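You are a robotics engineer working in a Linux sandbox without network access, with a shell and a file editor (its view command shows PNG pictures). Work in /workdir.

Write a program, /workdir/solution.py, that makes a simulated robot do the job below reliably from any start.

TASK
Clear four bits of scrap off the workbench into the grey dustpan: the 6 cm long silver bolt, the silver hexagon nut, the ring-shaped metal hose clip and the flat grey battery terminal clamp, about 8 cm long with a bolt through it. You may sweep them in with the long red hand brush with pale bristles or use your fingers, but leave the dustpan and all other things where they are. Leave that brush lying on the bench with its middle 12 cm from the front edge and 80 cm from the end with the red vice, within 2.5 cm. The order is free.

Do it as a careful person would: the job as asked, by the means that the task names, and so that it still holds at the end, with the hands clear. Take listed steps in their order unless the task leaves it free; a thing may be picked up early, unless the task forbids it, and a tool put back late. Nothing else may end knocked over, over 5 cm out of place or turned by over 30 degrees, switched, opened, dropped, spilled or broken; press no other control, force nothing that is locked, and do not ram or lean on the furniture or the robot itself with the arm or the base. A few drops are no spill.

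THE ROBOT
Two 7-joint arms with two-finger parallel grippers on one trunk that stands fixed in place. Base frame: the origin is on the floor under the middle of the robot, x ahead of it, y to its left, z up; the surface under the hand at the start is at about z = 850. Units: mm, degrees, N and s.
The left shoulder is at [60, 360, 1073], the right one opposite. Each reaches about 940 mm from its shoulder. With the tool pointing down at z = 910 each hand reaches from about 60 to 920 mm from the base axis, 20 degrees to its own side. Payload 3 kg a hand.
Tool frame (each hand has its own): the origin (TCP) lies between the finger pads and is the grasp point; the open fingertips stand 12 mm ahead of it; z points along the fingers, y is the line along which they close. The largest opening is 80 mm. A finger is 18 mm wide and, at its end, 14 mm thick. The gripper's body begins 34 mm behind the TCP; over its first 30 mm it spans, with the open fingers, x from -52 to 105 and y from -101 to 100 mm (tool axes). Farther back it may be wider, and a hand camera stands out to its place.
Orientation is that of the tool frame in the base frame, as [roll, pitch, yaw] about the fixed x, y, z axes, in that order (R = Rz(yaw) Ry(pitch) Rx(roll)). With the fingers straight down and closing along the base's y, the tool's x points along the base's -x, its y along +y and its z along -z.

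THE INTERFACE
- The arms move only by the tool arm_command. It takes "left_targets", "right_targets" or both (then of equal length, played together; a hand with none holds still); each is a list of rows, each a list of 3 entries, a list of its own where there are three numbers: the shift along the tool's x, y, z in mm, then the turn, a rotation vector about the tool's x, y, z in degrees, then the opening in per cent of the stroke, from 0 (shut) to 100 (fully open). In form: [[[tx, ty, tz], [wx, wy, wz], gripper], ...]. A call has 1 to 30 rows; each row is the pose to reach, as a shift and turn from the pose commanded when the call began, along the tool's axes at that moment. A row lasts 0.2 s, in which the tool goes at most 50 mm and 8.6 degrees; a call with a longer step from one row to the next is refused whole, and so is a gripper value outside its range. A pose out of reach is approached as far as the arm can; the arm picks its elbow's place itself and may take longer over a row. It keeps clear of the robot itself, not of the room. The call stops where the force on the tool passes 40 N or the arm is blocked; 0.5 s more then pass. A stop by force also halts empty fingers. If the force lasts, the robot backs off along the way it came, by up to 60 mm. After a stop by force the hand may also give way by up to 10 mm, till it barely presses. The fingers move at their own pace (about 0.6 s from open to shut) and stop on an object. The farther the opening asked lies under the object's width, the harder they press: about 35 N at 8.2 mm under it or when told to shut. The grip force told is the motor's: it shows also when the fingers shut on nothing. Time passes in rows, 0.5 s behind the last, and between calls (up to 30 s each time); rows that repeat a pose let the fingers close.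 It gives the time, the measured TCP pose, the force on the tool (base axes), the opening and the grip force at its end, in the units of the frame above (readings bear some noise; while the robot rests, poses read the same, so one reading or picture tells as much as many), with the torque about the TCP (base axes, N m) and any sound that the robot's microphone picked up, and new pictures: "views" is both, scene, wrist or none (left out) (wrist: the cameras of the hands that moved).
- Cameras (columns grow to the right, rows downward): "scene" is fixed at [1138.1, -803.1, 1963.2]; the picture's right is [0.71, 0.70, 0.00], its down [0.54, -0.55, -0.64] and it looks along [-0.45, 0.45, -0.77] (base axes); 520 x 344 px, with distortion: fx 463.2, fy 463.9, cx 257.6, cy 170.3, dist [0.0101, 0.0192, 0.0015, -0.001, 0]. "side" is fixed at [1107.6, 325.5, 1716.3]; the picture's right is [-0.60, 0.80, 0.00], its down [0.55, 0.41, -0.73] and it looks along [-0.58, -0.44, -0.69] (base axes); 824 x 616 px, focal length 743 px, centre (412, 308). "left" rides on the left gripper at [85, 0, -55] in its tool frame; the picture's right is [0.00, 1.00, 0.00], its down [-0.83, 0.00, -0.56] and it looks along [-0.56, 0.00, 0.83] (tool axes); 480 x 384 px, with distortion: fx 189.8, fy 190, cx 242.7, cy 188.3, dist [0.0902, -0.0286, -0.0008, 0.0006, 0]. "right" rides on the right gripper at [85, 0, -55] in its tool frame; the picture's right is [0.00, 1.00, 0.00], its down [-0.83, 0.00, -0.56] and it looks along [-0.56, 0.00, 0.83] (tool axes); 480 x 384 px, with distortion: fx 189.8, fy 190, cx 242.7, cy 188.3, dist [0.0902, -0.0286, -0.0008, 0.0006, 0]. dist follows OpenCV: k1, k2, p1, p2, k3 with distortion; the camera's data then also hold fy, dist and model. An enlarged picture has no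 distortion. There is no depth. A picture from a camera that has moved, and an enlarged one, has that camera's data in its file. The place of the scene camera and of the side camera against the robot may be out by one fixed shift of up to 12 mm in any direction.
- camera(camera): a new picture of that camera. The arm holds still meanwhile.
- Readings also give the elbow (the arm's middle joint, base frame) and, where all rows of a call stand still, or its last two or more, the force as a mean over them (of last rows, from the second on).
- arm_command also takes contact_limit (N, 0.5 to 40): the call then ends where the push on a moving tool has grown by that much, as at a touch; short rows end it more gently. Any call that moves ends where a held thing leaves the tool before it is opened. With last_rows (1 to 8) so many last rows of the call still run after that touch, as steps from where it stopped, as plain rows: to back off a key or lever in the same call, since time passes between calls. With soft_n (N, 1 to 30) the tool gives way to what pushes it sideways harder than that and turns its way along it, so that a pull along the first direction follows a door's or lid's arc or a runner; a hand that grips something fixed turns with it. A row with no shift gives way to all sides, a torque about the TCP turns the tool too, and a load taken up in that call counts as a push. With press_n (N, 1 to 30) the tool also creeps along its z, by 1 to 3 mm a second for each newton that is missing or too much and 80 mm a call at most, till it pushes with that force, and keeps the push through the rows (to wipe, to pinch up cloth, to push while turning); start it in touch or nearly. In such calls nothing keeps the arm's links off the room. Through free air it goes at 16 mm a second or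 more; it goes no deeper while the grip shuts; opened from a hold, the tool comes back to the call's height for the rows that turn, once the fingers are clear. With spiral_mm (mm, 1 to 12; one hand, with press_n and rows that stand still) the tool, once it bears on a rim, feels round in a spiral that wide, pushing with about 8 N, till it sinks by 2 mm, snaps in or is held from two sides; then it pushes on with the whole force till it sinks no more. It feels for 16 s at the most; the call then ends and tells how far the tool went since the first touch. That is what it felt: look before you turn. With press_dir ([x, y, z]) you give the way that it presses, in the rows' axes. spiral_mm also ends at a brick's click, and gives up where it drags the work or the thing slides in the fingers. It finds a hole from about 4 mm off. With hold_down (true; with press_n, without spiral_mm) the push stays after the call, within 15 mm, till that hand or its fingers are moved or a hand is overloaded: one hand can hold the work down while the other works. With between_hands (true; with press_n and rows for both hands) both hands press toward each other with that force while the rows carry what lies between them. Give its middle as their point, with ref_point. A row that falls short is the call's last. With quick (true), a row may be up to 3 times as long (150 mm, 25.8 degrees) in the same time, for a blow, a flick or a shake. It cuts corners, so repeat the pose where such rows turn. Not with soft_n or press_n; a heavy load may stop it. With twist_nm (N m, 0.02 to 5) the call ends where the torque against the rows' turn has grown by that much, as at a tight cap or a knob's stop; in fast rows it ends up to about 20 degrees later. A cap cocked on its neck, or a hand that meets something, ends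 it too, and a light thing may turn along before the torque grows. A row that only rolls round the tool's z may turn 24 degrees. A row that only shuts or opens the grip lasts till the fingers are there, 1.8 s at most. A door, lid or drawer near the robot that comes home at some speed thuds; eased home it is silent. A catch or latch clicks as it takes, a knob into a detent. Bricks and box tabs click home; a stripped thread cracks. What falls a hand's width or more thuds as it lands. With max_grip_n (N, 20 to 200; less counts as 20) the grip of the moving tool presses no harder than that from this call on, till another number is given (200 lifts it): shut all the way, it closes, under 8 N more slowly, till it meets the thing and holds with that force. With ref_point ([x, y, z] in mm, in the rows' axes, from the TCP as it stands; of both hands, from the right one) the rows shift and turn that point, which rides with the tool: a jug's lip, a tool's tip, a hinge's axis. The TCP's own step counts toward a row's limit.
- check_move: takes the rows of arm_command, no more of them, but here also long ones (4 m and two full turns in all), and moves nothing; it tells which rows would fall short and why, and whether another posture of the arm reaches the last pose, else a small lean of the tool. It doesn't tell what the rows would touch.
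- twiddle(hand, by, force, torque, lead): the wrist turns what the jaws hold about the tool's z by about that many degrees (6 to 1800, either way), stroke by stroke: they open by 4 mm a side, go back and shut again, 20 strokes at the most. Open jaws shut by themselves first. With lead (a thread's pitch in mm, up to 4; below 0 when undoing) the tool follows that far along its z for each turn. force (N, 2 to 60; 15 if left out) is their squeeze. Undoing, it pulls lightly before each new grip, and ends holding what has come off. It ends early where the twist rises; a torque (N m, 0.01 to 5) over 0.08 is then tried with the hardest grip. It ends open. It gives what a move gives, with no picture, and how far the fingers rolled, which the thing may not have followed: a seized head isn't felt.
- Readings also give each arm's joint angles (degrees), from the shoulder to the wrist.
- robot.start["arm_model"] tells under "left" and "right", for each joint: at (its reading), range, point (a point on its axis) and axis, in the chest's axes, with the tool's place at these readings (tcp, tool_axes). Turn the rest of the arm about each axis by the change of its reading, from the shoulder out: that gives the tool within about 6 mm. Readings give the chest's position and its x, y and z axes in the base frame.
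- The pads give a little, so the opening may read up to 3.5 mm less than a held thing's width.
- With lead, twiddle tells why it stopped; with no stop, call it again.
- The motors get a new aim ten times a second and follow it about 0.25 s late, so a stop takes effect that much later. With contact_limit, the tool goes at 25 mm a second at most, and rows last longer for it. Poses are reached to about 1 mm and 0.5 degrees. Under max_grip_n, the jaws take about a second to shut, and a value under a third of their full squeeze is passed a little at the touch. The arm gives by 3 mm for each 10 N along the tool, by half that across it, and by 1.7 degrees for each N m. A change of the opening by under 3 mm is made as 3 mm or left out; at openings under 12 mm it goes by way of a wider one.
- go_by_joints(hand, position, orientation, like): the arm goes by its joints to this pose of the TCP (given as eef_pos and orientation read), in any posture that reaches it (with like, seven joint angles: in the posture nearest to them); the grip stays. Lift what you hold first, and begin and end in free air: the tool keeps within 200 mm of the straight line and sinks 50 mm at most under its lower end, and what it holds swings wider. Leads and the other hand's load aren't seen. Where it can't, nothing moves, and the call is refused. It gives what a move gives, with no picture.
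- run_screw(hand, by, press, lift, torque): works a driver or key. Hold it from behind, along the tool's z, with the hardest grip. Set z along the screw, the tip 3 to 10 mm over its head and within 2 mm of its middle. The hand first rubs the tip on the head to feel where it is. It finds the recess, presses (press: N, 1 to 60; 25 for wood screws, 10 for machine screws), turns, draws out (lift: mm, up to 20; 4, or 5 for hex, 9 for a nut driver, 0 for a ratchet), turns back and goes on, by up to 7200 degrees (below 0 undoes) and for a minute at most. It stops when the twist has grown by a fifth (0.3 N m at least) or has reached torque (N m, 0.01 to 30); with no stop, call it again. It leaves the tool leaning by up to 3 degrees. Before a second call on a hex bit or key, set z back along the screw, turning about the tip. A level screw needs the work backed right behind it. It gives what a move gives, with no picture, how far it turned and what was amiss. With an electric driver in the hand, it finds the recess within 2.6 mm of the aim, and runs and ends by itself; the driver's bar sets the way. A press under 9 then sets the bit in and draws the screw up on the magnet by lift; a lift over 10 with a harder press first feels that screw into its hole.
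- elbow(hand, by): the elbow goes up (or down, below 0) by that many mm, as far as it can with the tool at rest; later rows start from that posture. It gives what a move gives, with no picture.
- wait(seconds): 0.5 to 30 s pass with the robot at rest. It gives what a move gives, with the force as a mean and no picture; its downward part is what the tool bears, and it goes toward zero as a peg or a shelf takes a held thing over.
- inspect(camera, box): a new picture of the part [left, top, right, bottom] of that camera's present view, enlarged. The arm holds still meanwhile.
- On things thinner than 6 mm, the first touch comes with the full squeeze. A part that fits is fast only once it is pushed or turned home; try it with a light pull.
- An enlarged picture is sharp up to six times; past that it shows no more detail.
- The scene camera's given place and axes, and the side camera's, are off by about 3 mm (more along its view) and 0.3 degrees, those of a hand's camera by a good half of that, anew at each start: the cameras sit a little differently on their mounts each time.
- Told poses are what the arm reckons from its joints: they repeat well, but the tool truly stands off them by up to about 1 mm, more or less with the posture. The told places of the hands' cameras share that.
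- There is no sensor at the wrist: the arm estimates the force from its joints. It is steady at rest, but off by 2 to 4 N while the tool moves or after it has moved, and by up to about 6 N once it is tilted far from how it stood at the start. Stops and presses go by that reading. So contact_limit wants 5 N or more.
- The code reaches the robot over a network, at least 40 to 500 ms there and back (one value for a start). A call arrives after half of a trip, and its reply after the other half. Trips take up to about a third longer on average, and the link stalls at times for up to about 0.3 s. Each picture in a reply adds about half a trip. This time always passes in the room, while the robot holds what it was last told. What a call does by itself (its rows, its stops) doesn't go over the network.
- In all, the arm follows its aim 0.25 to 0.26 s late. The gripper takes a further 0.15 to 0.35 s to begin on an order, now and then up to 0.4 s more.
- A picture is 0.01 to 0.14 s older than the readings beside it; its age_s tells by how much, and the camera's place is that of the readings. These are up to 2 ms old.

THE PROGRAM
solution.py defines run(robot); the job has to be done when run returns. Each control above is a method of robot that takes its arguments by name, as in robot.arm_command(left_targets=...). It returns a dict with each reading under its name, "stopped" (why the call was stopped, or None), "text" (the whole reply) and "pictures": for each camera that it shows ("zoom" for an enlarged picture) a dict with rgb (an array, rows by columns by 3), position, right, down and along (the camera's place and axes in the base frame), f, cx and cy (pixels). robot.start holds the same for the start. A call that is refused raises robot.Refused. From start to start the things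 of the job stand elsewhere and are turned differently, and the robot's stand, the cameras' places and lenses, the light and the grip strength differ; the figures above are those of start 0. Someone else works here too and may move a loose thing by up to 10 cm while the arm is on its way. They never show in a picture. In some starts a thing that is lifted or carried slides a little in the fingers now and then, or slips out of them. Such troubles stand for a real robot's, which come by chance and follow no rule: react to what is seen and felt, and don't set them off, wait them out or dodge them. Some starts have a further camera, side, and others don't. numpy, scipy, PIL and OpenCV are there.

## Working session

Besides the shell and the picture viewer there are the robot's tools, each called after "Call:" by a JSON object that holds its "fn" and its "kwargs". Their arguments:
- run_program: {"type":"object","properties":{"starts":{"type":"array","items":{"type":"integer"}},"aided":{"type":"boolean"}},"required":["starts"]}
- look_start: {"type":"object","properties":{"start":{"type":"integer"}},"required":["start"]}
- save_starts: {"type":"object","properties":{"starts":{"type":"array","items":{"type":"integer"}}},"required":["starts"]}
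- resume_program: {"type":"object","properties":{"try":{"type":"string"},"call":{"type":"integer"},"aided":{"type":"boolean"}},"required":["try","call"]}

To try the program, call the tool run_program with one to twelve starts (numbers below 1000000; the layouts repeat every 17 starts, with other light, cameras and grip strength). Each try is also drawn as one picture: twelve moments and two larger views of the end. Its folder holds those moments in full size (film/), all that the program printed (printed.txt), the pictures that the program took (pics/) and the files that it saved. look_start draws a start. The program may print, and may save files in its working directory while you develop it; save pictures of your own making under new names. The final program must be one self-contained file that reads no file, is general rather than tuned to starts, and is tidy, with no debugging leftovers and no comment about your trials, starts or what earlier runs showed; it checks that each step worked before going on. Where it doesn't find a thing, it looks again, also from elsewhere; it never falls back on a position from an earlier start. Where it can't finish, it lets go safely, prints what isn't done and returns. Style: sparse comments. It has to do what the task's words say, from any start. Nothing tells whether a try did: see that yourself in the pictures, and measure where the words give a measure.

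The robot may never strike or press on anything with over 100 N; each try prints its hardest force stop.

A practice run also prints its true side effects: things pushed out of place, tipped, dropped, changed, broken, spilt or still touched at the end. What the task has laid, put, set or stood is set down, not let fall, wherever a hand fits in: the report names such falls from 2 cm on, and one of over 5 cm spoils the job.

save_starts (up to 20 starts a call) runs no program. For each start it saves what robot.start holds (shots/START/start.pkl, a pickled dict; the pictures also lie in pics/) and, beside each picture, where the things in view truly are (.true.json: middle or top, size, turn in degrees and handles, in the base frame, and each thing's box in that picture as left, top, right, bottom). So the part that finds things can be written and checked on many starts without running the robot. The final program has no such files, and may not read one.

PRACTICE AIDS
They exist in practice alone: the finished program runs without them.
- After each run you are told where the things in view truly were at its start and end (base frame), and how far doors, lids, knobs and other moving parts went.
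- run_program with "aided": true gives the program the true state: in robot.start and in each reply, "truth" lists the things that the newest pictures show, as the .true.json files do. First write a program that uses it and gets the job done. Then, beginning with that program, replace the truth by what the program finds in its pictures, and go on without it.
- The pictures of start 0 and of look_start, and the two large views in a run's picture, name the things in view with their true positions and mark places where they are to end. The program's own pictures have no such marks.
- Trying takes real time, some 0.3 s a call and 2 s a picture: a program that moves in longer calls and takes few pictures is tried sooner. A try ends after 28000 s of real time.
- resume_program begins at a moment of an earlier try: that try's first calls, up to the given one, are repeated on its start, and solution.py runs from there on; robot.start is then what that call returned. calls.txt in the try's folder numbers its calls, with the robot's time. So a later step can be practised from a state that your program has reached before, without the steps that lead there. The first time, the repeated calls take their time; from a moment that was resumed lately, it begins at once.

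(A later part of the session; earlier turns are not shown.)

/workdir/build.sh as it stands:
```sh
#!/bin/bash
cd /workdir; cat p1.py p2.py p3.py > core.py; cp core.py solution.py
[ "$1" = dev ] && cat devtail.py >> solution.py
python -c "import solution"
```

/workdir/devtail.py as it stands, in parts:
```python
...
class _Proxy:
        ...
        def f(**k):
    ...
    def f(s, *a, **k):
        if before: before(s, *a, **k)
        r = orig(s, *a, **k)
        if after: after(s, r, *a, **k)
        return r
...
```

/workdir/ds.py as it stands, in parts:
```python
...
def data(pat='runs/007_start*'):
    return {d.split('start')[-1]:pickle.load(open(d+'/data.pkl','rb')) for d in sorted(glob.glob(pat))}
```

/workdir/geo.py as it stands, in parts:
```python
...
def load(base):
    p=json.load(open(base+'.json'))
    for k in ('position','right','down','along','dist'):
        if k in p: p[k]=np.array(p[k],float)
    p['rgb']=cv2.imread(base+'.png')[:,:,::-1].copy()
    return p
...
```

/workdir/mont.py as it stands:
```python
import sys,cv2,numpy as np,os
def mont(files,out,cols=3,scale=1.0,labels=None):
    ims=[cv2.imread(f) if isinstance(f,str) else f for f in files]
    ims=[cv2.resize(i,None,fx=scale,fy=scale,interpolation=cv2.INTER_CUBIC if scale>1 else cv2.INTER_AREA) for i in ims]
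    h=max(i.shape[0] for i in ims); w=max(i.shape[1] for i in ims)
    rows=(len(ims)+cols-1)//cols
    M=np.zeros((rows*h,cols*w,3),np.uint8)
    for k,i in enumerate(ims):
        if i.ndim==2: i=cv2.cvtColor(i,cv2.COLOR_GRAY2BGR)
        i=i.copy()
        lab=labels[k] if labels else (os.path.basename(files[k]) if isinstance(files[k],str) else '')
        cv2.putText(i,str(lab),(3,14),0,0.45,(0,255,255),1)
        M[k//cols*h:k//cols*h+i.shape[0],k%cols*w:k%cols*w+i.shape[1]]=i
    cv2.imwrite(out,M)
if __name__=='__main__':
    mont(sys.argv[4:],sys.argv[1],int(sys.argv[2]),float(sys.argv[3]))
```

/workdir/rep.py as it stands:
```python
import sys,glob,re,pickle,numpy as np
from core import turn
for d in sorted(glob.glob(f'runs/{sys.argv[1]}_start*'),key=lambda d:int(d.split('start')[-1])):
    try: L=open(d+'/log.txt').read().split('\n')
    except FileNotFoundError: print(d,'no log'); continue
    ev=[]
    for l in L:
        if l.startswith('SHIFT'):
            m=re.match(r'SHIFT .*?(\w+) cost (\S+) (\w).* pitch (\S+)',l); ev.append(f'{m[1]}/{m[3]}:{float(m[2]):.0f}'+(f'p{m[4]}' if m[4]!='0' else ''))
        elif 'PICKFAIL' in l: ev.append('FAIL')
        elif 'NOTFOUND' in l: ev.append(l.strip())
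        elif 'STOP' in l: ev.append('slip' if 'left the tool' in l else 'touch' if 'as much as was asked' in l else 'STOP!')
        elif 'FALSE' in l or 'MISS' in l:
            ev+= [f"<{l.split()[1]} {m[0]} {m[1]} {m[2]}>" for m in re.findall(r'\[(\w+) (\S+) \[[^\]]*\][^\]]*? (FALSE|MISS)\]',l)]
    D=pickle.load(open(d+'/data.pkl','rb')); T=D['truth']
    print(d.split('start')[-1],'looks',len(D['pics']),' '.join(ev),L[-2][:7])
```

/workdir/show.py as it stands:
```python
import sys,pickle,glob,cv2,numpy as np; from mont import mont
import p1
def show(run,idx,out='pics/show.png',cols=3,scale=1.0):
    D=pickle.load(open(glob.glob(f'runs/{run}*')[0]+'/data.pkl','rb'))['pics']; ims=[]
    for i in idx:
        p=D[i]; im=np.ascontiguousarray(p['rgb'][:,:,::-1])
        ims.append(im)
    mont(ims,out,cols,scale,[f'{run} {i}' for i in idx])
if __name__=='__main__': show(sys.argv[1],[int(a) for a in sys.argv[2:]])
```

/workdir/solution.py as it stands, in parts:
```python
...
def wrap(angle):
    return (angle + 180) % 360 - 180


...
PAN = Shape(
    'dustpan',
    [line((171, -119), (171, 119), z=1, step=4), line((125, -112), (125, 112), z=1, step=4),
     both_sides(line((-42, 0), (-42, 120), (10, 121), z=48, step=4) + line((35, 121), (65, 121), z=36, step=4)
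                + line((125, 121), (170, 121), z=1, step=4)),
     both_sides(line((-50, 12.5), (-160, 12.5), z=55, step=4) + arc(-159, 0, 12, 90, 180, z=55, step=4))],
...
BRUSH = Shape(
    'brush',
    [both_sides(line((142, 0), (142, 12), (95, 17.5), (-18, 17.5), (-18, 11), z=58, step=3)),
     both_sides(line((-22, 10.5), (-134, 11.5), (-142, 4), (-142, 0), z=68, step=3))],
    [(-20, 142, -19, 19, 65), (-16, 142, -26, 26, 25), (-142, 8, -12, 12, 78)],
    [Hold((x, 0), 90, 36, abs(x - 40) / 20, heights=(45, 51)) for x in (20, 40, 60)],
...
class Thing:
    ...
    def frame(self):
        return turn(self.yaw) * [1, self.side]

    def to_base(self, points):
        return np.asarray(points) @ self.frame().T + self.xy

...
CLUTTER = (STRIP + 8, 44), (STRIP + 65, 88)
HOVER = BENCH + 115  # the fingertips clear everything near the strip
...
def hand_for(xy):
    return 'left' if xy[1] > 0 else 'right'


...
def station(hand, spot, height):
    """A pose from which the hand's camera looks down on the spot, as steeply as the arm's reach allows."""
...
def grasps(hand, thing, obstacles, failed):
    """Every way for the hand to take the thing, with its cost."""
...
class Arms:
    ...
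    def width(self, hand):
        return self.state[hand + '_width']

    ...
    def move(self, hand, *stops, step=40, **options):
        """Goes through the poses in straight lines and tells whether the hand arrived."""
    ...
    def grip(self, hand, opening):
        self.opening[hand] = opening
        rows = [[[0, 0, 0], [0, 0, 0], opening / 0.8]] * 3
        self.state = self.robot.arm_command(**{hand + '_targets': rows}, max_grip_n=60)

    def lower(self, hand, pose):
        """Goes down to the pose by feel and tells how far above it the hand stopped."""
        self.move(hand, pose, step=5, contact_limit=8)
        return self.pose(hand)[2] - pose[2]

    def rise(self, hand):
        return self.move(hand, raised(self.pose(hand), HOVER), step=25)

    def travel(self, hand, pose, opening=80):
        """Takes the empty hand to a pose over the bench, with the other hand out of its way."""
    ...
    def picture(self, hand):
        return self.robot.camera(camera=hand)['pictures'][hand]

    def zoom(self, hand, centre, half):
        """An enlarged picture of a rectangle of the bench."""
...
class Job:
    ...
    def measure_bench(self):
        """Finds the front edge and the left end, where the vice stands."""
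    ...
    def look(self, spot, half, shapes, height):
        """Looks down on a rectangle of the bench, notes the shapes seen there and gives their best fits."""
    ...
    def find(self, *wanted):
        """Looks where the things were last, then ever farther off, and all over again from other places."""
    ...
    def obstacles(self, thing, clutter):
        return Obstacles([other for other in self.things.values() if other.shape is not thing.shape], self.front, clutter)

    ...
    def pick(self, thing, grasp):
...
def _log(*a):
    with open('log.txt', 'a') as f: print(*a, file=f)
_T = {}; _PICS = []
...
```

```bash
cd /workdir && grep -n -A22 "SHIFT batt" runs/009_start1/log.txt | cut -c1-230 | head -90; echo ------; grep -n -A14 "SHIFT brush" runs/009_start2/log.txt | cut -c1-260; echo -----; grep -n -A16 "SHIFT brush" runs/009_start8/log.txt | cut -c1-260
```

```text
114:SHIFT battery terminal clamp cost 8.2 right (24, -2) 82 pitch -15 h 2.5 skew 0 [777.0, -379.0, 869.0, 76.0, -15.0] -> pan [30.0, -48.0] [579.0, -399.0, 870.0, -75.0, -15.0]
115-    219.7 r 14  [777, -379, 966] [-180, 15, -104] w 33.2 0.1 F [-1.4, -0.8, 1.2]  
116-    224.3 r 20 g [776, -379, 869] [180, 15, -104] w 33.2 0.2 F [-0.3, 0.2, 0.1]  
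117-    225.8 r 3  [776, -379, 869] [180, 15, -104] w 13.3 39.6 F [-0.4, 0.1, 0.1]  
118-      TRUTH battery terminal clamp [781.0, -358.0, 853.0, -100.0, 866.0] -> [808.0, -388.0, 853.0, -51.0, 866.0] tilt 0
119-    228.4 r 7  [776, -379, 933] [-180, 15, -104] w 0.0 29.2 F [1.6, -1.6, -0.2] STOP stopped in row 7 (right hand): the held thing left the tool; the commanded pose is now the measured one 
120-    229.3 r 2  [776, -379, 965] [-180, 15, -104] w 0.0 29.3 F [-0.1, 0.0, -0.1]  
121- find ['dustpan']
122-    232.9 r 15  [612, -459, 1165] [-180, -15, -180] w 80.0 0.0 F [-0.2, -0.5, -1.0]  
123-  look 34 [544, -458] 390 [dustpan 0.77 [544, -458] 98 e2.2]
124- find ['battery terminal clamp']
125-    237.4 r 7  [770, -395, 1138] [180, 1, -180] w 80.0 0.0 F [0.6, -1.1, -0.7]  
126-  look 35 [784, -401] 340 [clamp 0.78 [806, -384] -49 e4.1]
127- find ['battery terminal clamp']
128-    242.2 r 3  [793, -381, 1136] [-180, 2, -180] w 80.0 0.1 F [0.0, -0.6, 0.0]  
129-  look 36 [806, -384] 340 [clamp 0.77 [807, -384] -49 e3.8]
130:SHIFT battery terminal clamp cost 10.2 right (-1, -1) 82 pitch 0 h 2.5 skew 0 [806.0, -384.0, 868.0, -57.0, 0.0] -> pan [30.0, -48.0] [586.0, -421.0, 868.0, -60.0, 0.0]
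131-    247.4 r 12  [806, -384, 965] [180, 0, 122] w 48.0 0.0 F [0.0, -0.5, 0.0]  
132-    250.8 r 20 g [806, -384, 909] [180, 0, 122] w 48.0 0.0 F [0.2, -0.4, 0.4] STOP stopped in row 14 (right hand): the force on the tool changed by as much as was asked; the commanded pose now lies on the row's line, as far al
133-PICKFAIL
134-    252.0 r 3  [806, -384, 965] [-180, 0, 122] w 48.0 0.1 F [-0.6, -1.2, -1.0]  
135- find ['dustpan']
136-    255.1 r 12  [611, -457, 1165] [-180, -15, 180] w 80.0 0.0 F [0.5, -0.8, 1.4]  
137-  look 37 [544, -458] 390 [dustpan 0.77 [544, -458] 98 e2.4]
138- find ['battery terminal clamp']
139-    259.1 r 7  [794, -381, 1137] [180, 2, -180] w 80.0 0.0 F [0.5, 0.7, 0.6]  
140-  look 38 [807, -384] 340 [clamp 0.77 [807, -384] -49 e3.8]
141- find ['battery terminal clamp']
142-  look 39 [807, -384] 340 [clamp 0.77 [807, -384] -49 e3.8]
143:SHIFT battery terminal clamp cost 11.9 right (24, -2) 82 pitch 0 h 2.5 skew 0 [821.0, -404.0, 868.0, -57.0, 0.0] -> pan [48.0, 32.0] [510.0, -392.0, 868.0, 75.0, 0.0]
144-    267.5 r 12  [820, -404, 966] [-180, 0, 122] w 32.5 0.0 F [-0.3, -0.4, 0.0]  
145-    272.0 r 20 g [822, -403, 883] [179, 0, 123] w 32.5 0.1 F [-0.6, 0.6, 1.9] STOP stopped in row 19 (right hand): the force on the tool changed by as much as was asked; the commanded pose now lies on the row's line, as far al
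146-PICKFAIL
147-    273.3 r 4  [822, -403, 964] [-180, 0, 123] w 32.5 0.0 F [0.4, -0.7, -0.5]  
148- find ['dustpan']
149-    276.4 r 12  [612, -457, 1166] [-180, -15, 180] w 80.0 0.0 F [2.1, -0.2, 0.7]  
150-  look 40 [544, -458] 390 [dustpan 0.77 [544, -458] 98 e2.4]
151- find ['battery terminal clamp']
152-    280.7 r 7  [794, -382, 1136] [-180, 1, -180] w 80.0 0.0 F [0.0, -1.1, 0.2]  
153-  look 41 [807, -384] 340 [clamp 0.77 [807, -384] -49 e3.9]
154- find ['hose clip']
155-    288.3 r 13  [429, -558, 1180] [180, 0, 180] w 80.0 0.0 F [0.5, -0.1, -0.6]  
156-    291.8 l 14  [708, 139, 1120] [180, -11, 180] w 80.0 0.1 F [0.7, 1.8, 0.1]  
157-  look 42 [659, 131] 340 [clip 0.77 [659, 131] -151 e1.1]
158-SHIFT hose clip cost 12.1 right (0, 0) 30 pitch -15 h 1.5 skew 0 [659.0, 131.0, 865.0, -31.0, -15.0] -> pan [30.0, -64.0] [603.0, -419.0, 869.0, -52.0, -15.0]
159-    297.5 l 14  [430, 480, 1179] [-180, 0, 180] w 80.0 0.0 F [1.4, 2.0, 0.5]  
160-    302.5 r 22  [660, 130, 964] [-180, 15, 149] w 66.0 0.1 F [2.3, -1.5, -0.1]  
161-    307.1 r 20 g [658, 130, 864] [-180, 15, 149] w 66.0 0.1 F [0.1, -1.1, -0.7]  
162-    309.1 r 3  [658, 131, 864] [-180, 15, 149] w 40.7 40.3 F [0.7, -1.1, -1.1]  
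163-      TRUTH hose clip [657.0, 131.0, 850.0, -150.0, 863.0] -> [657.0, 131.0, 902.0, -150.0, 915.0] tilt 1
164-    311.2 r 6  [658, 130, 917] [180, 15, 149] w 40.7 40.2 F [0.4, 0.2, -1.3]  
165-      TRUTH hose clip [657.0, 131.0, 902.0, -150.0, 915.0] -> [572.0, -325.0, 880.0, -167.0, 893.0] tilt 1
--
182:SHIFT battery terminal clamp cost 13.9 right (24, -2) 82 pitch -15 h 2.5 skew -25 [821.0, -404.0, 869.0, 98.0, -15.0] -> pan [48.0, 32.0] [510.0, -392.0, 870.0, -105.0, -15.0]
183-    340.1 r 18  [822, -404, 966] [-180, 15, -82] w 45.6 0.1 F [-0.4, 0.7, 0.9]  
184-    344.7 r 20 g [820, -404, 869] [-180, 15, -82] w 45.6 0.1 F [-0.1, -1.0, 0.1]  
185-      TRUTH battery terminal clamp [808.0, -388.0, 853.0, -51.0, 866.0] -> [816.0, -381.0, 850.0, -76.0, 871.0] tilt 5
186-    346.2 r 3  [820, -404, 869] [-180, 15, -82] w 12.9 40.3 F [0.2, -0.7, 1.1]  
187-      TRUTH battery terminal clamp [816.0, -381.0, 850.0, -76.0, 871.0] -> [816.0, -381.0, 914.0, -76.0, 934.0] tilt 5
188-    348.5 r 7  [820, -404, 932] [-180, 15, -82] w 12.9 39.4 F [0.0, -1.2, -0.3]  
189-      TRUTH battery terminal clamp [816.0, -381.0, 914.0, -76.0, 934.0] -> [619.0, -413.0, 920.0, 141.0, 941.0] tilt 5
190-    354.1 r 24  [601, -396, 938] [-180, 15, 135] w 12.9 40.2 F [0.9, 1.7, -1.5]  
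191-      TRUTH battery terminal clamp [619.0, -413.0, 920.0, 141.0, 941.0] -> [503.0, -417.0, 874.0, 77.0, 893.0] tilt 5
192-    357.0 r 10  [510, -392, 892] [-180, 15, 76] w 12.5 40.1 F [2.0, -1.5, -0.9]  
193-      TRUTH battery terminal clamp [503.0, -417.0, 874.0, 77.0, 893.0] -> [502.0, -417.0, 852.0, 76.0, 872.0] tilt 4
194-    358.6 r 5 g [509, -391, 870] [180, 15, 75] w 12.5 39.9 F [1.7, -2.3, -1.6]  
195-      TRUTH battery terminal clamp [502.0, -417.0, 852.0, 76.0, 872.0] -> [502.0, -417.0, 853.0, 76.0, 867.0] tilt 0
196-    360.3 r 3  [510, -391, 870] [180, 15, 75] w 25.5 0.0 F [1.4, -1.9, -1.5]  
197-    362.5 r 4  [510, -392, 965] [-180, 15, 75] w 25.5 0.2 F [1.3, -0.2, -0.5]  
198- find ['dustpan']
199-    366.8 r 19  [612, -459, 1164] [180, -15, -180] w 79.8 0.0 F [-0.5, -1.2, 0.4]  
200-  look 46 [544, -458] 390 [dustpan 0.76 [544, -458] 98 e2.1]
201- find ['battery terminal clamp']
202-    370.0 r 4  [573, -415, 1115] [-180, -15, 180] w 79.8 0.1 F [0.4, -1.2, 0.8]  
203-  look 47 [505, -415] 340 [clamp 0.60 [500, -416] 77 e2.3] [bolt 0.53 [455, -404] -81 e1.7]
204- find ['brush']
------
132:SHIFT brush cost 3.6 left (40, 0) 90 pitch 0 h 45 skew 0 [592.0, 258.0, 907.0, 90.0, 0.0] -> pan [408.0, 11.0] [528.0, 79.0, 907.0, 90.0, 0.0]
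133-    264.6 l 17  [591, 259, 966] [-180, 0, -90] w 60.1 0.1 F [-0.3, -0.2, 0.7]  
134-    267.8 l 12 g [592, 258, 906] [180, 0, -90] w 60.1 0.0 F [-1.0, 0.7, 1.8]  
135-    269.6 l 3  [592, 258, 906] [-180, 0, -90] w 36.0 23.6 F [-0.7, 0.6, 0.8]  
136-      TRUTH brush [592.0, 300.0, 850.0, -90.0, 928.0] -> [592.0, 299.0, 860.0, -90.0, 938.0] tilt 0
137-    271.0 l 1  [592, 258, 916] [-180, 0, -90] w 36.0 24.1 F [-0.1, 0.7, -2.6]  
138-      TRUTH brush [592.0, 299.0, 860.0, -90.0, 938.0] -> [530.0, 142.0, 848.0, -90.0, 930.0] tilt 7
139-    273.8 l 10  [528, 79, 917] [180, 0, -90] w 36.4 23.8 F [-1.4, 2.5, 3.1]  
140-    275.1 l 2 g [529, 79, 917] [180, 0, -90] w 36.4 24.1 F [-1.3, 1.6, 0.5] STOP stopped in row 2 (left hand): the force on the tool changed by as much as was asked; the commanded pose now lies on the row's line, as far along as the tool got 
141-      TRUTH brush [531.0, 142.0, 848.0, -90.0, 930.0] -> [526.0, 142.0, 847.0, -89.0, 931.0] tilt 14
142-    276.9 l 3  [529, 79, 917] [180, 0, -90] w 50.0 0.1 F [-1.6, 2.3, 0.0]  
143-      TRUTH brush [526.0, 142.0, 847.0, -89.0, 931.0] -> [437.0, 139.0, 833.0, -87.0, 928.0] tilt 177
144-    278.0 l 2  [528, 79, 965] [-180, 0, -90] w 50.0 0.0 F [-1.6, 0.3, 0.1]  
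145- find ['brush']
146-    282.2 l 17  [597, 118, 1165] [180, -15, 180] w 79.9 0.0 F [-2.4, 1.8, 0.4]  
-----
162:SHIFT brush cost 3.8 left (40, 0) 90 pitch 0 h 45 skew 0 [637.0, 311.0, 907.0, -90.0, 0.0] -> pan [418.0, 33.0] [529.0, 127.0, 907.0, -90.0, 0.0]
163-    328.2 l 17  [636, 311, 966] [180, 0, 90] w 60.7 0.0 F [-2.0, -1.9, -0.6]  
164-    331.4 l 12 g [637, 311, 906] [-180, 0, 90] w 60.7 0.1 F [-0.9, -0.7, 0.5]  
165-    333.4 l 3  [637, 311, 906] [180, 0, 90] w 35.8 22.0 F [-0.1, -0.3, 0.5]  
166-      TRUTH brush [637.0, 351.0, 850.0, -90.0, 928.0] -> [636.0, 351.0, 858.0, -90.0, 936.0] tilt 0
167-    334.8 l 1  [636, 311, 915] [-180, 0, 90] w 35.8 22.2 F [-0.7, 0.1, -2.7]  
168-      TRUTH brush [636.0, 351.0, 858.0, -90.0, 936.0] -> [530.0, 187.0, 849.0, -90.0, 929.0] tilt 4
169-    337.8 l 11  [529, 127, 918] [180, 0, 90] w 35.8 22.3 F [-0.8, 0.5, -1.3]  
170-    339.3 l 3 g [529, 127, 918] [180, 0, 90] w 35.8 22.0 F [-0.4, -1.1, 0.4] STOP stopped in row 3 (left hand): the force on the tool changed by as much as was asked; the commanded pose now lies on the row's line, as far along as the tool got 
171-      TRUTH brush [531.0, 187.0, 849.0, -90.0, 929.0] -> [534.0, 187.0, 850.0, -90.0, 928.0] tilt 0
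172-    341.2 l 3  [529, 127, 918] [180, 0, 90] w 49.9 0.1 F [-0.5, -0.6, 0.1]  
173-    342.4 l 2  [529, 127, 965] [-180, 0, 90] w 49.9 0.1 F [-1.1, -0.7, -1.5]  
174- find ['brush']
175-    346.7 l 17  [596, 166, 1165] [-180, -15, 180] w 79.7 0.1 F [1.5, -0.4, -0.6]  
176-  look 34 [529, 167] 390 [brush 0.83 [533, 187] -90 e1.5]
177- find ['brush']
178-    349.7 l 3  [601, 186, 1165] [-180, -15, -180] w 79.7 0.0 F [1.7, -2.2, -0.4]  
--
180:SHIFT brush cost 3.4 left (40, 0) 90 pitch 0 h 45 skew 0 [533.0, 147.0, 907.0, 90.0, 0.0] -> pan [418.0, 33.0] [529.0, 127.0, 907.0, 90.0, 0.0]
181-    355.9 l 17  [533, 148, 964] [180, 0, -90] w 60.8 0.1 F [-0.4, -1.4, 0.5]  
182-    359.3 l 12 g [533, 148, 908] [-180, 0, -90] w 60.8 0.1 F [-0.3, -0.1, 2.0]  
183-    361.1 l 3  [534, 148, 907] [-180, 0, -90] w 35.8 22.0 F [-0.2, -0.2, 2.0]  
184-      TRUTH brush [534.0, 187.0, 850.0, -90.0, 928.0] -> [533.0, 187.0, 858.0, -90.0, 936.0] tilt 0
185-    362.3 l 1  [533, 148, 915] [-180, 0, -90] w 35.8 21.8 F [-0.8, -0.6, -2.9]  
186-      TRUTH brush [533.0, 187.0, 858.0, -90.0, 936.0] -> [529.0, 166.0, 858.0, -90.0, 938.0] tilt 1
187-    363.6 l 2  [530, 127, 917] [180, 0, -90] w 35.8 22.4 F [-1.3, -0.3, -2.8]  
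188-      TRUTH brush [529.0, 166.0, 858.0, -90.0, 938.0] -> [529.0, 166.0, 850.0, -90.0, 928.0] tilt 0
189-    364.8 l 2 g [529, 127, 908] [-180, 0, -90] w 35.8 22.0 F [-0.6, -0.9, -2.3]  
190-    366.7 l 3  [529, 127, 908] [-180, 0, -90] w 49.9 0.0 F [-0.2, -0.5, 0.0]  
191-    368.2 l 3  [528, 127, 965] [-180, 0, -90] w 49.9 0.0 F [0.1, 0.1, 0.9]  
192- find ['brush']
193-    372.4 l 17  [598, 167, 1164] [-180, -15, 180] w 79.9 0.1 F [0.6, -1.3, -1.5]  
194-  look 36 [529, 167] 390 [brush 0.83 [527, 167] -89 e0.9]
195- find ['dustpan', 'brush']
196-    376.9 l 11  [430, 480, 1181] [-180, 0, 180] w 79.9 0.0 F [0.0, -2.3, 0.1]  
```

```bash
cd /workdir && python show.py 009_start9 29 30 31 32 33 34 && grep -n "look 2[89]\|look 3[0-9] \|SHIFT" runs/009_start9/log.txt | cut -c1-200
```

```text
57:SHIFT hose clip cost 5.4 right (0, 0) 0 pitch 0 h 1.5 skew 0 [478.0, 89.0, 864.0, 59.0, 0.0] -> pan [80.0, 64.0] [661.0, -366.0, 867.0, 11.0, 0.0]
81:SHIFT battery terminal clamp cost 6.1 right (24, -2) 82 pitch -15 h 2.5 skew 0 [830.0, -283.0, 869.0, 75.0, -15.0] -> pan [48.0, -64.0] [537.0, -383.0, 870.0, 108.0, -15.0]
103:  look 28 [612, 186] 340 [bolt 0.69 [612, 185] -170 e2.9]
104:SHIFT bolt cost 11.5 right (8, 0) 90 pitch -15 h 1.5 skew 0 [605.0, 184.0, 865.0, 10.0, -15.0] -> pan [10.0, 64.0] [646.0, -306.0, 869.0, 86.0, -15.0]
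121:  look 29 [582, -301] 390 [dustpan 0.73 [582, -301] -79 e3.5]
124:  look 30 [647, -299] 340 [bolt 0.31 [651, -300] -95 e4.8 MISS] [clip 0.75 [665, -368] 99 e2.7]
126:  look 31 [637, -240] 340 [bolt 0.31 [650, -301] -94 e5.2 MISS]
128:  look 32 [637, -400] 340 bolt 0.11 [clip 0.74 [665, -368] 99 e2.8]
130:  look 33 [757, -240] 340 bolt 0.13
132:  look 34 [517, -240] 340 bolt 0.09
134:  look 35 [757, -400] 340 bolt 0.09
136:  look 36 [517, -400] 340 bolt 0.18 [clamp 0.67 [531, -360] -65 e3.1]
138:  look 37 [637, -80] 340 bolt 0.06
140:  look 38 [877, -240] 340 bolt 0.09
142:  look 39 [757, -80] 340 bolt 0.17
286:SHIFT nut cost 20.7 left (0, 0) 90 pitch 0 h 1.5 skew 0 [703.0, 200.0, 864.0, 1.0, 0.0] -> pan [-236.0, 103.0] [637.0, -50.0, 864.0, 1.0, 0.0]
308:SHIFT nut cost 7.0 right (0, 0) 90 pitch -15 h 1.5 skew 0 [640.0, -53.0, 865.0, 1.0, -15.0] -> pan [30.0, 64.0] [651.0, -318.0, 869.0, 86.0, -15.0]
494:SHIFT brush cost 3.8 left (40, 0) 90 pitch 0 h 45 skew 0 [638.0, 342.0, 907.0, 90.0, 0.0] -> pan [-459.0, 87.0] [577.0, 126.0, 907.0, 90.0, 0.0]
696:  look 280 [665, -368] 340 [nut 0.45 [662, -322] 18 e2.3 MISS] [clip 0.78 [665, -368] 100 e3.1] [bolt 0.45 [650, -299] -96 e4.0] clamp 0.39
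698:  look 281 [531, -360] 340 nut 0.50 [clamp 0.74 [531, -360] -65 e3.1]
700:  look 282 [637, -400] 340 [nut 0.44 [662, -322] 24 e2.6 MISS] [clip 0.76 [665, -368] 101 e2.8]
702:  look 283 [757, -400] 340 nut 0.24
704:  look 284 [637, -240] 340 nut 0.43 [bolt 0.31 [650, -301] -94 e5.3 MISS]
706:  look 285 [517, -400] 340 nut 0.44 [clamp 0.70 [532, -360] -65 e3.1]
708:  look 286 [757, -240] 340 nut 0.24
710:  look 287 [637, -560] 340 nut 0.17
712:  look 288 [517, -240] 340 nut 0.35
714:  look 289 [757, -560] 340 nut 0.24
716:  look 290 [877, -400] 340 nut 0.22
718:  look 291 [517, -560] 340 nut 0.14
720:  look 292 [877, -240] 340 nut 0.66
722:  look 293 [868, -184] 250 nut 0.66
724:  look 294 [877, -560] 340 nut 0.38
726:  look 295 [637, -80] 340 nut 0.44
728:  look 296 [757, -80] 340 nut 0.66
730:  look 297 [783, -86] 250 nut 0.58
732:  look 298 [517, -80] 340 nut 0.51
734:  look 299 [637, -720] 340 nut 0.47
```

View /workdir/pics/show.png

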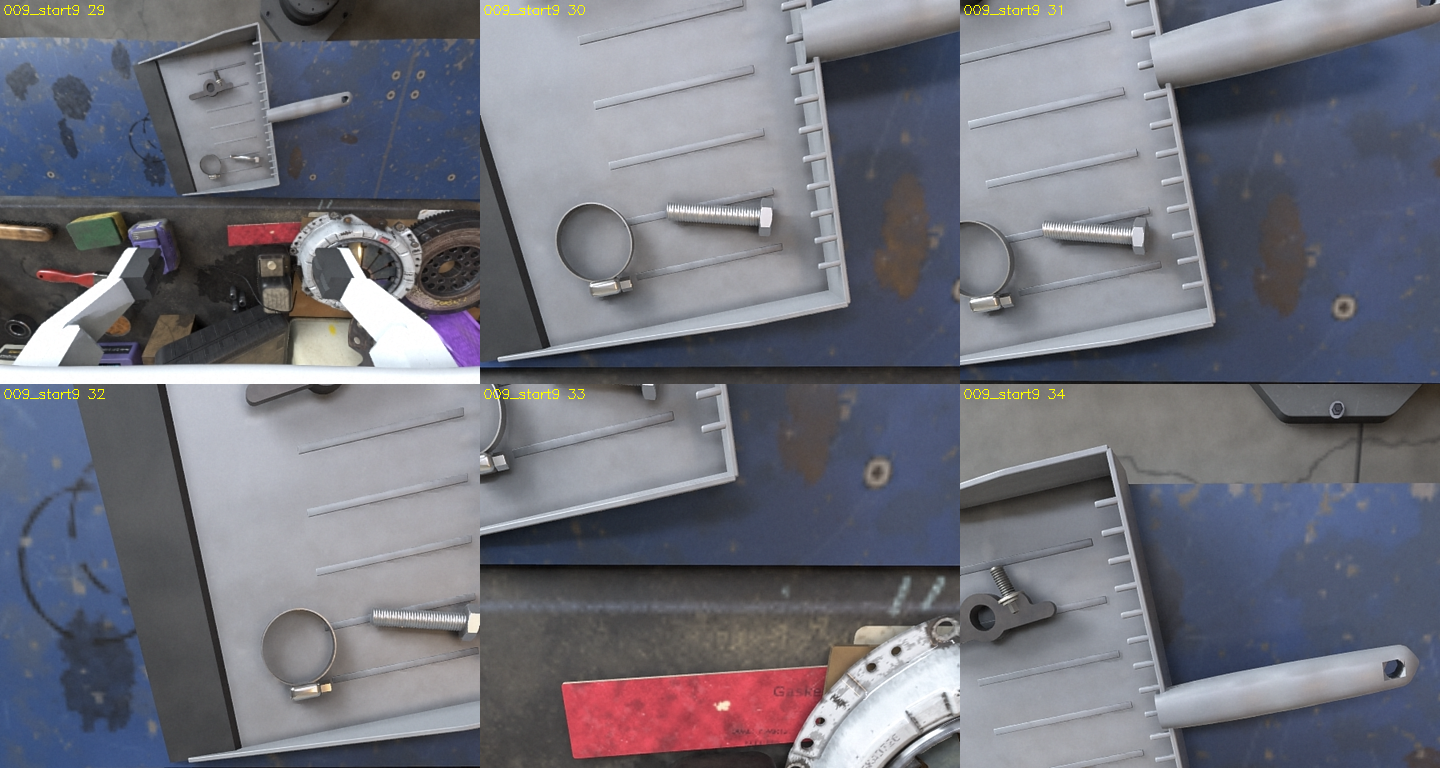

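```bash
cd /workdir && sed -n '/SHIFT batt/,/SHIFT brush/p' runs/009_start8/log.txt | cut -c1-200 | head -70; python rep.py 009 | cut -c1-400
```

```text
SHIFT battery terminal clamp cost 13.4 right (-1, -1) 82 pitch 0 h 2.5 skew 0 [780.0, -257.0, 868.0, 75.0, 0.0] -> pan [48.0, -32.0] [594.0, -204.0, 868.0, -83.0, 0.0]
    239.9 r 14  [781, -256, 965] [-180, 0, -105] w 47.5 0.1 F [1.5, -0.8, 0.6]  
    243.4 r 20 g [780, -256, 909] [180, 0, -105] w 47.5 0.2 F [1.0, -1.2, -0.4] STOP stopped in row 13 (right hand): the force on the tool changed by as much as was asked; the commanded pose now lies 
PICKFAIL
    244.9 r 3  [780, -256, 965] [180, 0, -105] w 47.5 0.1 F [1.7, -1.8, -1.8]  
 find ['dustpan']
    248.5 r 14  [628, -252, 1164] [180, -15, -180] w 79.6 0.0 F [1.1, -1.0, -0.1]  
  look 25 [561, -252] 390 [dustpan 0.71 [561, -251] 90 e2.8]
 find ['battery terminal clamp']
    252.8 r 6  [768, -272, 1137] [180, 1, 180] w 79.6 0.1 F [1.6, -1.5, 0.6]  
  look 26 [781, -258] 340 [clamp 0.74 [781, -259] -97 e1.0]
 find ['battery terminal clamp']
  look 27 [781, -259] 340 [clamp 0.74 [781, -259] -97 e0.9]
SHIFT battery terminal clamp cost 14.0 right (-1, -1) 82 pitch 0 h 2.5 skew 0 [780.0, -257.0, 868.0, -105.0, 0.0] -> pan [48.0, -32.0] [594.0, -204.0, 868.0, 97.0, 0.0]
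    262.4 r 18  [781, -258, 964] [-180, 0, 76] w 47.5 0.0 F [1.4, -0.3, 1.1]  
    266.1 r 20 g [782, -257, 909] [180, 0, 76] w 47.3 0.1 F [-0.7, -0.1, 2.7] STOP stopped in row 14 (right hand): the force on the tool changed by as much as was asked; the commanded pose now lies on
PICKFAIL
    267.6 r 3  [781, -258, 965] [-180, 0, 76] w 47.5 0.1 F [1.0, -1.2, -0.1]  
 find ['dustpan']
    272.2 r 19  [629, -250, 1166] [180, -15, 180] w 79.6 0.0 F [1.6, -1.4, 0.2]  
  look 28 [561, -251] 390 [dustpan 0.71 [561, -252] 90 e2.9]
 find ['battery terminal clamp']
    276.3 r 6  [768, -273, 1137] [180, 1, 180] w 79.6 0.1 F [0.9, -0.9, -0.2]  
  look 29 [781, -259] 340 [clamp 0.74 [781, -258] -97 e0.8]
 find ['battery terminal clamp']
  look 30 [781, -258] 340 [clamp 0.74 [781, -258] -97 e0.8]
SHIFT battery terminal clamp cost 14.9 right (24, -2) 82 pitch -15 h 2.5 skew -25 [777.0, -282.0, 869.0, 50.0, -15.0] -> pan [30.0, -32.0] [595.0, -198.0, 870.0, -98.0, -15.0]
    284.1 r 11  [777, -282, 966] [-180, 15, -130] w 45.5 0.0 F [0.7, -1.3, 0.8]  
    288.9 r 20 g [777, -282, 869] [-180, 15, -130] w 45.5 0.1 F [0.0, -1.4, 1.1]  
      TRUTH battery terminal clamp [782.0, -258.0, 853.0, -98.0, 866.0] -> [796.0, -258.0, 852.0, -126.0, 869.0] tilt 3
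    290.8 r 3  [777, -282, 869] [180, 15, -130] w 11.3 22.3 F [-2.3, -1.7, 0.5]  
      TRUTH battery terminal clamp [796.0, -258.0, 852.0, -126.0, 869.0] -> [796.0, -258.0, 916.0, -126.0, 933.0] tilt 3
    293.3 r 7  [776, -282, 933] [180, 15, -130] w 11.3 22.5 F [0.5, -1.0, -1.3]  
      TRUTH battery terminal clamp [796.0, -258.0, 916.0, -126.0, 933.0] -> [603.0, -229.0, 897.0, 91.0, 914.0] tilt 3
    299.0 r 24  [604, -198, 914] [180, 15, 88] w 11.3 22.4 F [1.1, 0.1, 0.6]  
      TRUTH battery terminal clamp [603.0, -229.0, 897.0, 91.0, 914.0] -> [591.0, -229.0, 890.0, 85.0, 907.0] tilt 3
    300.1 r 1  [595, -198, 906] [-180, 15, 82] w 11.3 21.8 F [2.4, -1.0, -1.0]  
      TRUTH battery terminal clamp [591.0, -229.0, 890.0, 85.0, 907.0] -> [591.0, -229.0, 853.0, 85.0, 870.0] tilt 3
    302.5 r 8 g [595, -198, 869] [180, 15, 82] w 11.3 22.1 F [2.5, -1.4, 0.7]  
      TRUTH battery terminal clamp [591.0, -229.0, 853.0, 85.0, 870.0] -> [591.0, -229.0, 853.0, 85.0, 867.0] tilt 0
    304.6 r 3  [595, -198, 869] [180, 15, 82] w 26.3 0.0 F [2.6, -1.6, 1.3]  
    306.2 r 4  [596, -198, 965] [-180, 15, 82] w 26.3 0.1 F [1.4, -1.4, -0.5]  
 find ['dustpan']
    310.7 r 18  [628, -251, 1165] [180, -15, -180] w 79.6 0.0 F [0.7, -0.8, 0.4]  
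  look 31 [561, -252] 390 [dustpan 0.70 [561, -251] 90 e2.6]
 find ['battery terminal clamp']
    314.4 r 4  [661, -223, 1114] [-180, -15, 180] w 79.6 0.0 F [0.3, 0.3, 0.6]  
  look 32 [593, -222] 340 [clamp 0.61 [589, -230] 86 e2.2] [bolt 0.66 [641, -188] -91 e2.2]
 find ['brush']
    319.7 r 13  [429, -560, 1180] [-180, 0, -180] w 79.6 0.1 F [1.4, 0.5, 1.7]  
    322.6 l 10  [704, 350, 1164] [180, -15, 180] w 79.7 0.0 F [1.3, 0.1, -0.8]  
  look 33 [635, 350] 390 [brush 0.83 [637, 351] -90 e1.3]
SHIFT brush cost 3.8 left (40, 0) 90 pitch 0 h 45 skew 0 [637.0, 311.0, 907.0, -90.0, 0.0] -> pan [418.0, 33.0] [529.0, 127.0, 907.0, -90.0, 0.0]
0 looks 46 nut/r:3 bolt/r:5 clip/r:9 clamp/r:12p15 brush/l:3 cpu 74.
1 looks 54 nut/r:2 bolt/r:5 clamp/r:8p-15 slip clamp/r:10 touch FAIL clamp/r:12 touch FAIL clip/r:12p-15 clamp/r:14p-15 brush/l:3 cpu 96.
2 looks 78 nut/r:3 bolt/r:4 clip/l:7 clamp/r:10p-15 brush/l:4 touch <28 brush 0.53 MISS> <29 brush 0.48 MISS> <33 brush 0.34 MISS> NOTFOUND ['brush'] <42 brush 0.48 MISS> <46 brush 0.34 MISS> NOTFOUND ['brush'] <55 brush 0.48 MISS> <59 brush 0.35 MISS> NOTFOUND ['brush'] <68 brush 0.48 MISS> <72 brush 0.36 MISS> NOTFOUND ['brush'] cpu 112
3 looks 39 nut/r:2 touch clamp/r:6p-15 clip/r:11 slip clip/r:8 bolt/r:15p-15 <30 clip 0.56 MISS> brush/l:3 <36 clip 0.57 MISS> cpu 79.
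8 looks 41 nut/l:3 bolt/r:5 clip/r:8 clamp/r:13 touch FAIL clamp/r:14 touch FAIL clamp/r:15p-15 brush/l:4 touch brush/l:3 cpu 80.
9 looks 444 clip/r:5 clamp/r:6p-15 bolt/r:12p-15 <30 bolt 0.31 MISS> <31 bolt 0.31 MISS> <71 bolt 0.31 MISS> NOTFOUND ['bolt'] nut/l:21 nut/r:7p-15 touch <112 nut 0.44 MISS> <114 nut 0.41 MISS> <155 nut 0.42 MISS> NOTFOUND ['nut'] brush/l:4 <196 nut 0.45 MISS> <198 nut 0.39 MISS> <200 bolt 0.31 MISS> <241 nut 0.42 MISS> <241 bolt 0.39 MISS> NOTFOUND ['nut'] <280 nut 0.45 MISS> <282 nut 0.44 MISS> 
```

```bash
cd /workdir && python - <<'E'
import pickle,numpy as np,cv2
from mont import mont
ims=[];lab=[]
for run,idx in (('009_start1',(33,35,41)),('009_start8',None)):
    D=pickle.load(open(f'runs/{run}/data.pkl','rb'))['pics']
    if idx is None: idx=[i for i,p in enumerate(D) if any(f[0].startswith('batt') and f[1]>0.5 for f in p.get('fits',[]))][:6]
    for i in idx: ims.append(np.ascontiguousarray(D[i]['rgb'][:,:,::-1])); lab.append(f'{run} {i}')
mont(ims,'pics/show.png',3,1.0,lab)
E
```

```text
(no output)
```

View /workdir/pics/show.png

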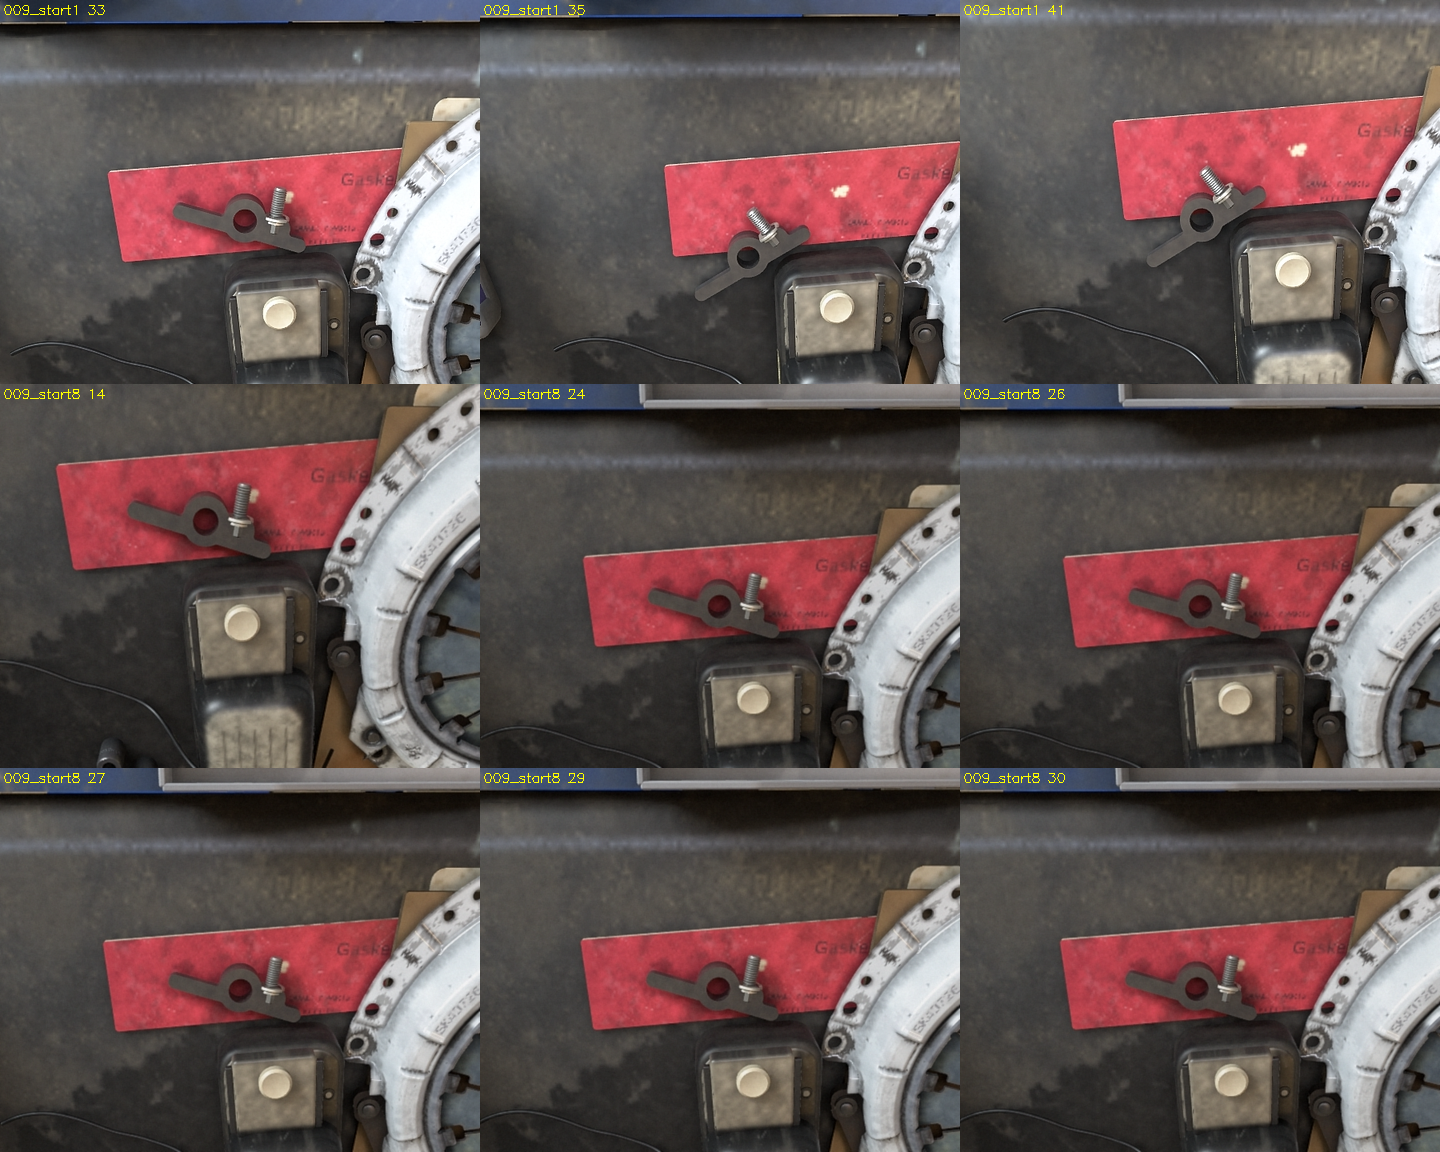

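```bash
cd /workdir && cat > exp1.py <<'E'
def work(self):
    a = self.arms
    self.measure_bench()
    self.find(PAN, BRUSH)
    spot = _T['battery terminal clamp'][:2].copy()
    hand = hand_for(spot)
    pose = station(hand, spot, 300)
    for off in (0, 0), (-50, 30), (-50, -30), (0, -60):
        a.travel(hand, pose + [*off, 0, 0, 0])
        a.zoom(hand, spot, (120, 120)); _PICS[-1].update(tag='stereo', spot=spot)
    b = self.things[BRUSH]; hand = hand_for(b.xy)
    best = min(grasps(hand, b, self.obstacles(b, CLUTTER), []), key=lambda w: w[0])[1]
    g = replace(best, height=36)
    _log('deep', self.pick(b, g), a.width(hand))
    p = a.pose(hand)
    a.move(hand, p + [0, 0, 7, 0, 0], step=10); a.picture(hand)
    a.move(hand, p + [-30, 0, 7, 0, 0], step=10); a.picture(hand)
    a.lower(hand, p + [-30, 0, 0, 0, 0]); a.grip(hand, 50); a.rise(hand)
    self.find(BRUSH)
    b = self.things[BRUSH]
    for k in range(2):
        t = _T['brush']; b = Thing(BRUSH, t[:2].copy(), t[3])
        sgn = np.sign((self.front + 150 - b.xy[0]) * b.frame()[0, 1])
        s, e = b.to_base([40, -(45 + 10 * k) * sgn]), b.to_base([40, (-8 + 20 * k) * sgn])
        yaw = g.pose(b)[3]
        if abs(yaw) > 110: yaw = wrap(yaw + 180)
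        a.travel(hand, np.r_[s, HOVER, yaw, 0], 0)
        a.lower(hand, np.r_[s, 914 - 20 * k, yaw, 0]); a.lower(hand, np.r_[e, 914 - 20 * k, yaw, 0]); a.rise(hand)
        a.picture(hand)
        t = _T['brush']
        for off in (0, 0), (30, 120), (-20, -100):
            self.look(t[:2] + off, (150, 250), [BRUSH], 390); _PICS[-1].update(tag='toppled')
Job.work = work
E
./build.sh dev && cat exp1.py >> solution.py && python -c "import solution"
```

```text
(no output)
```

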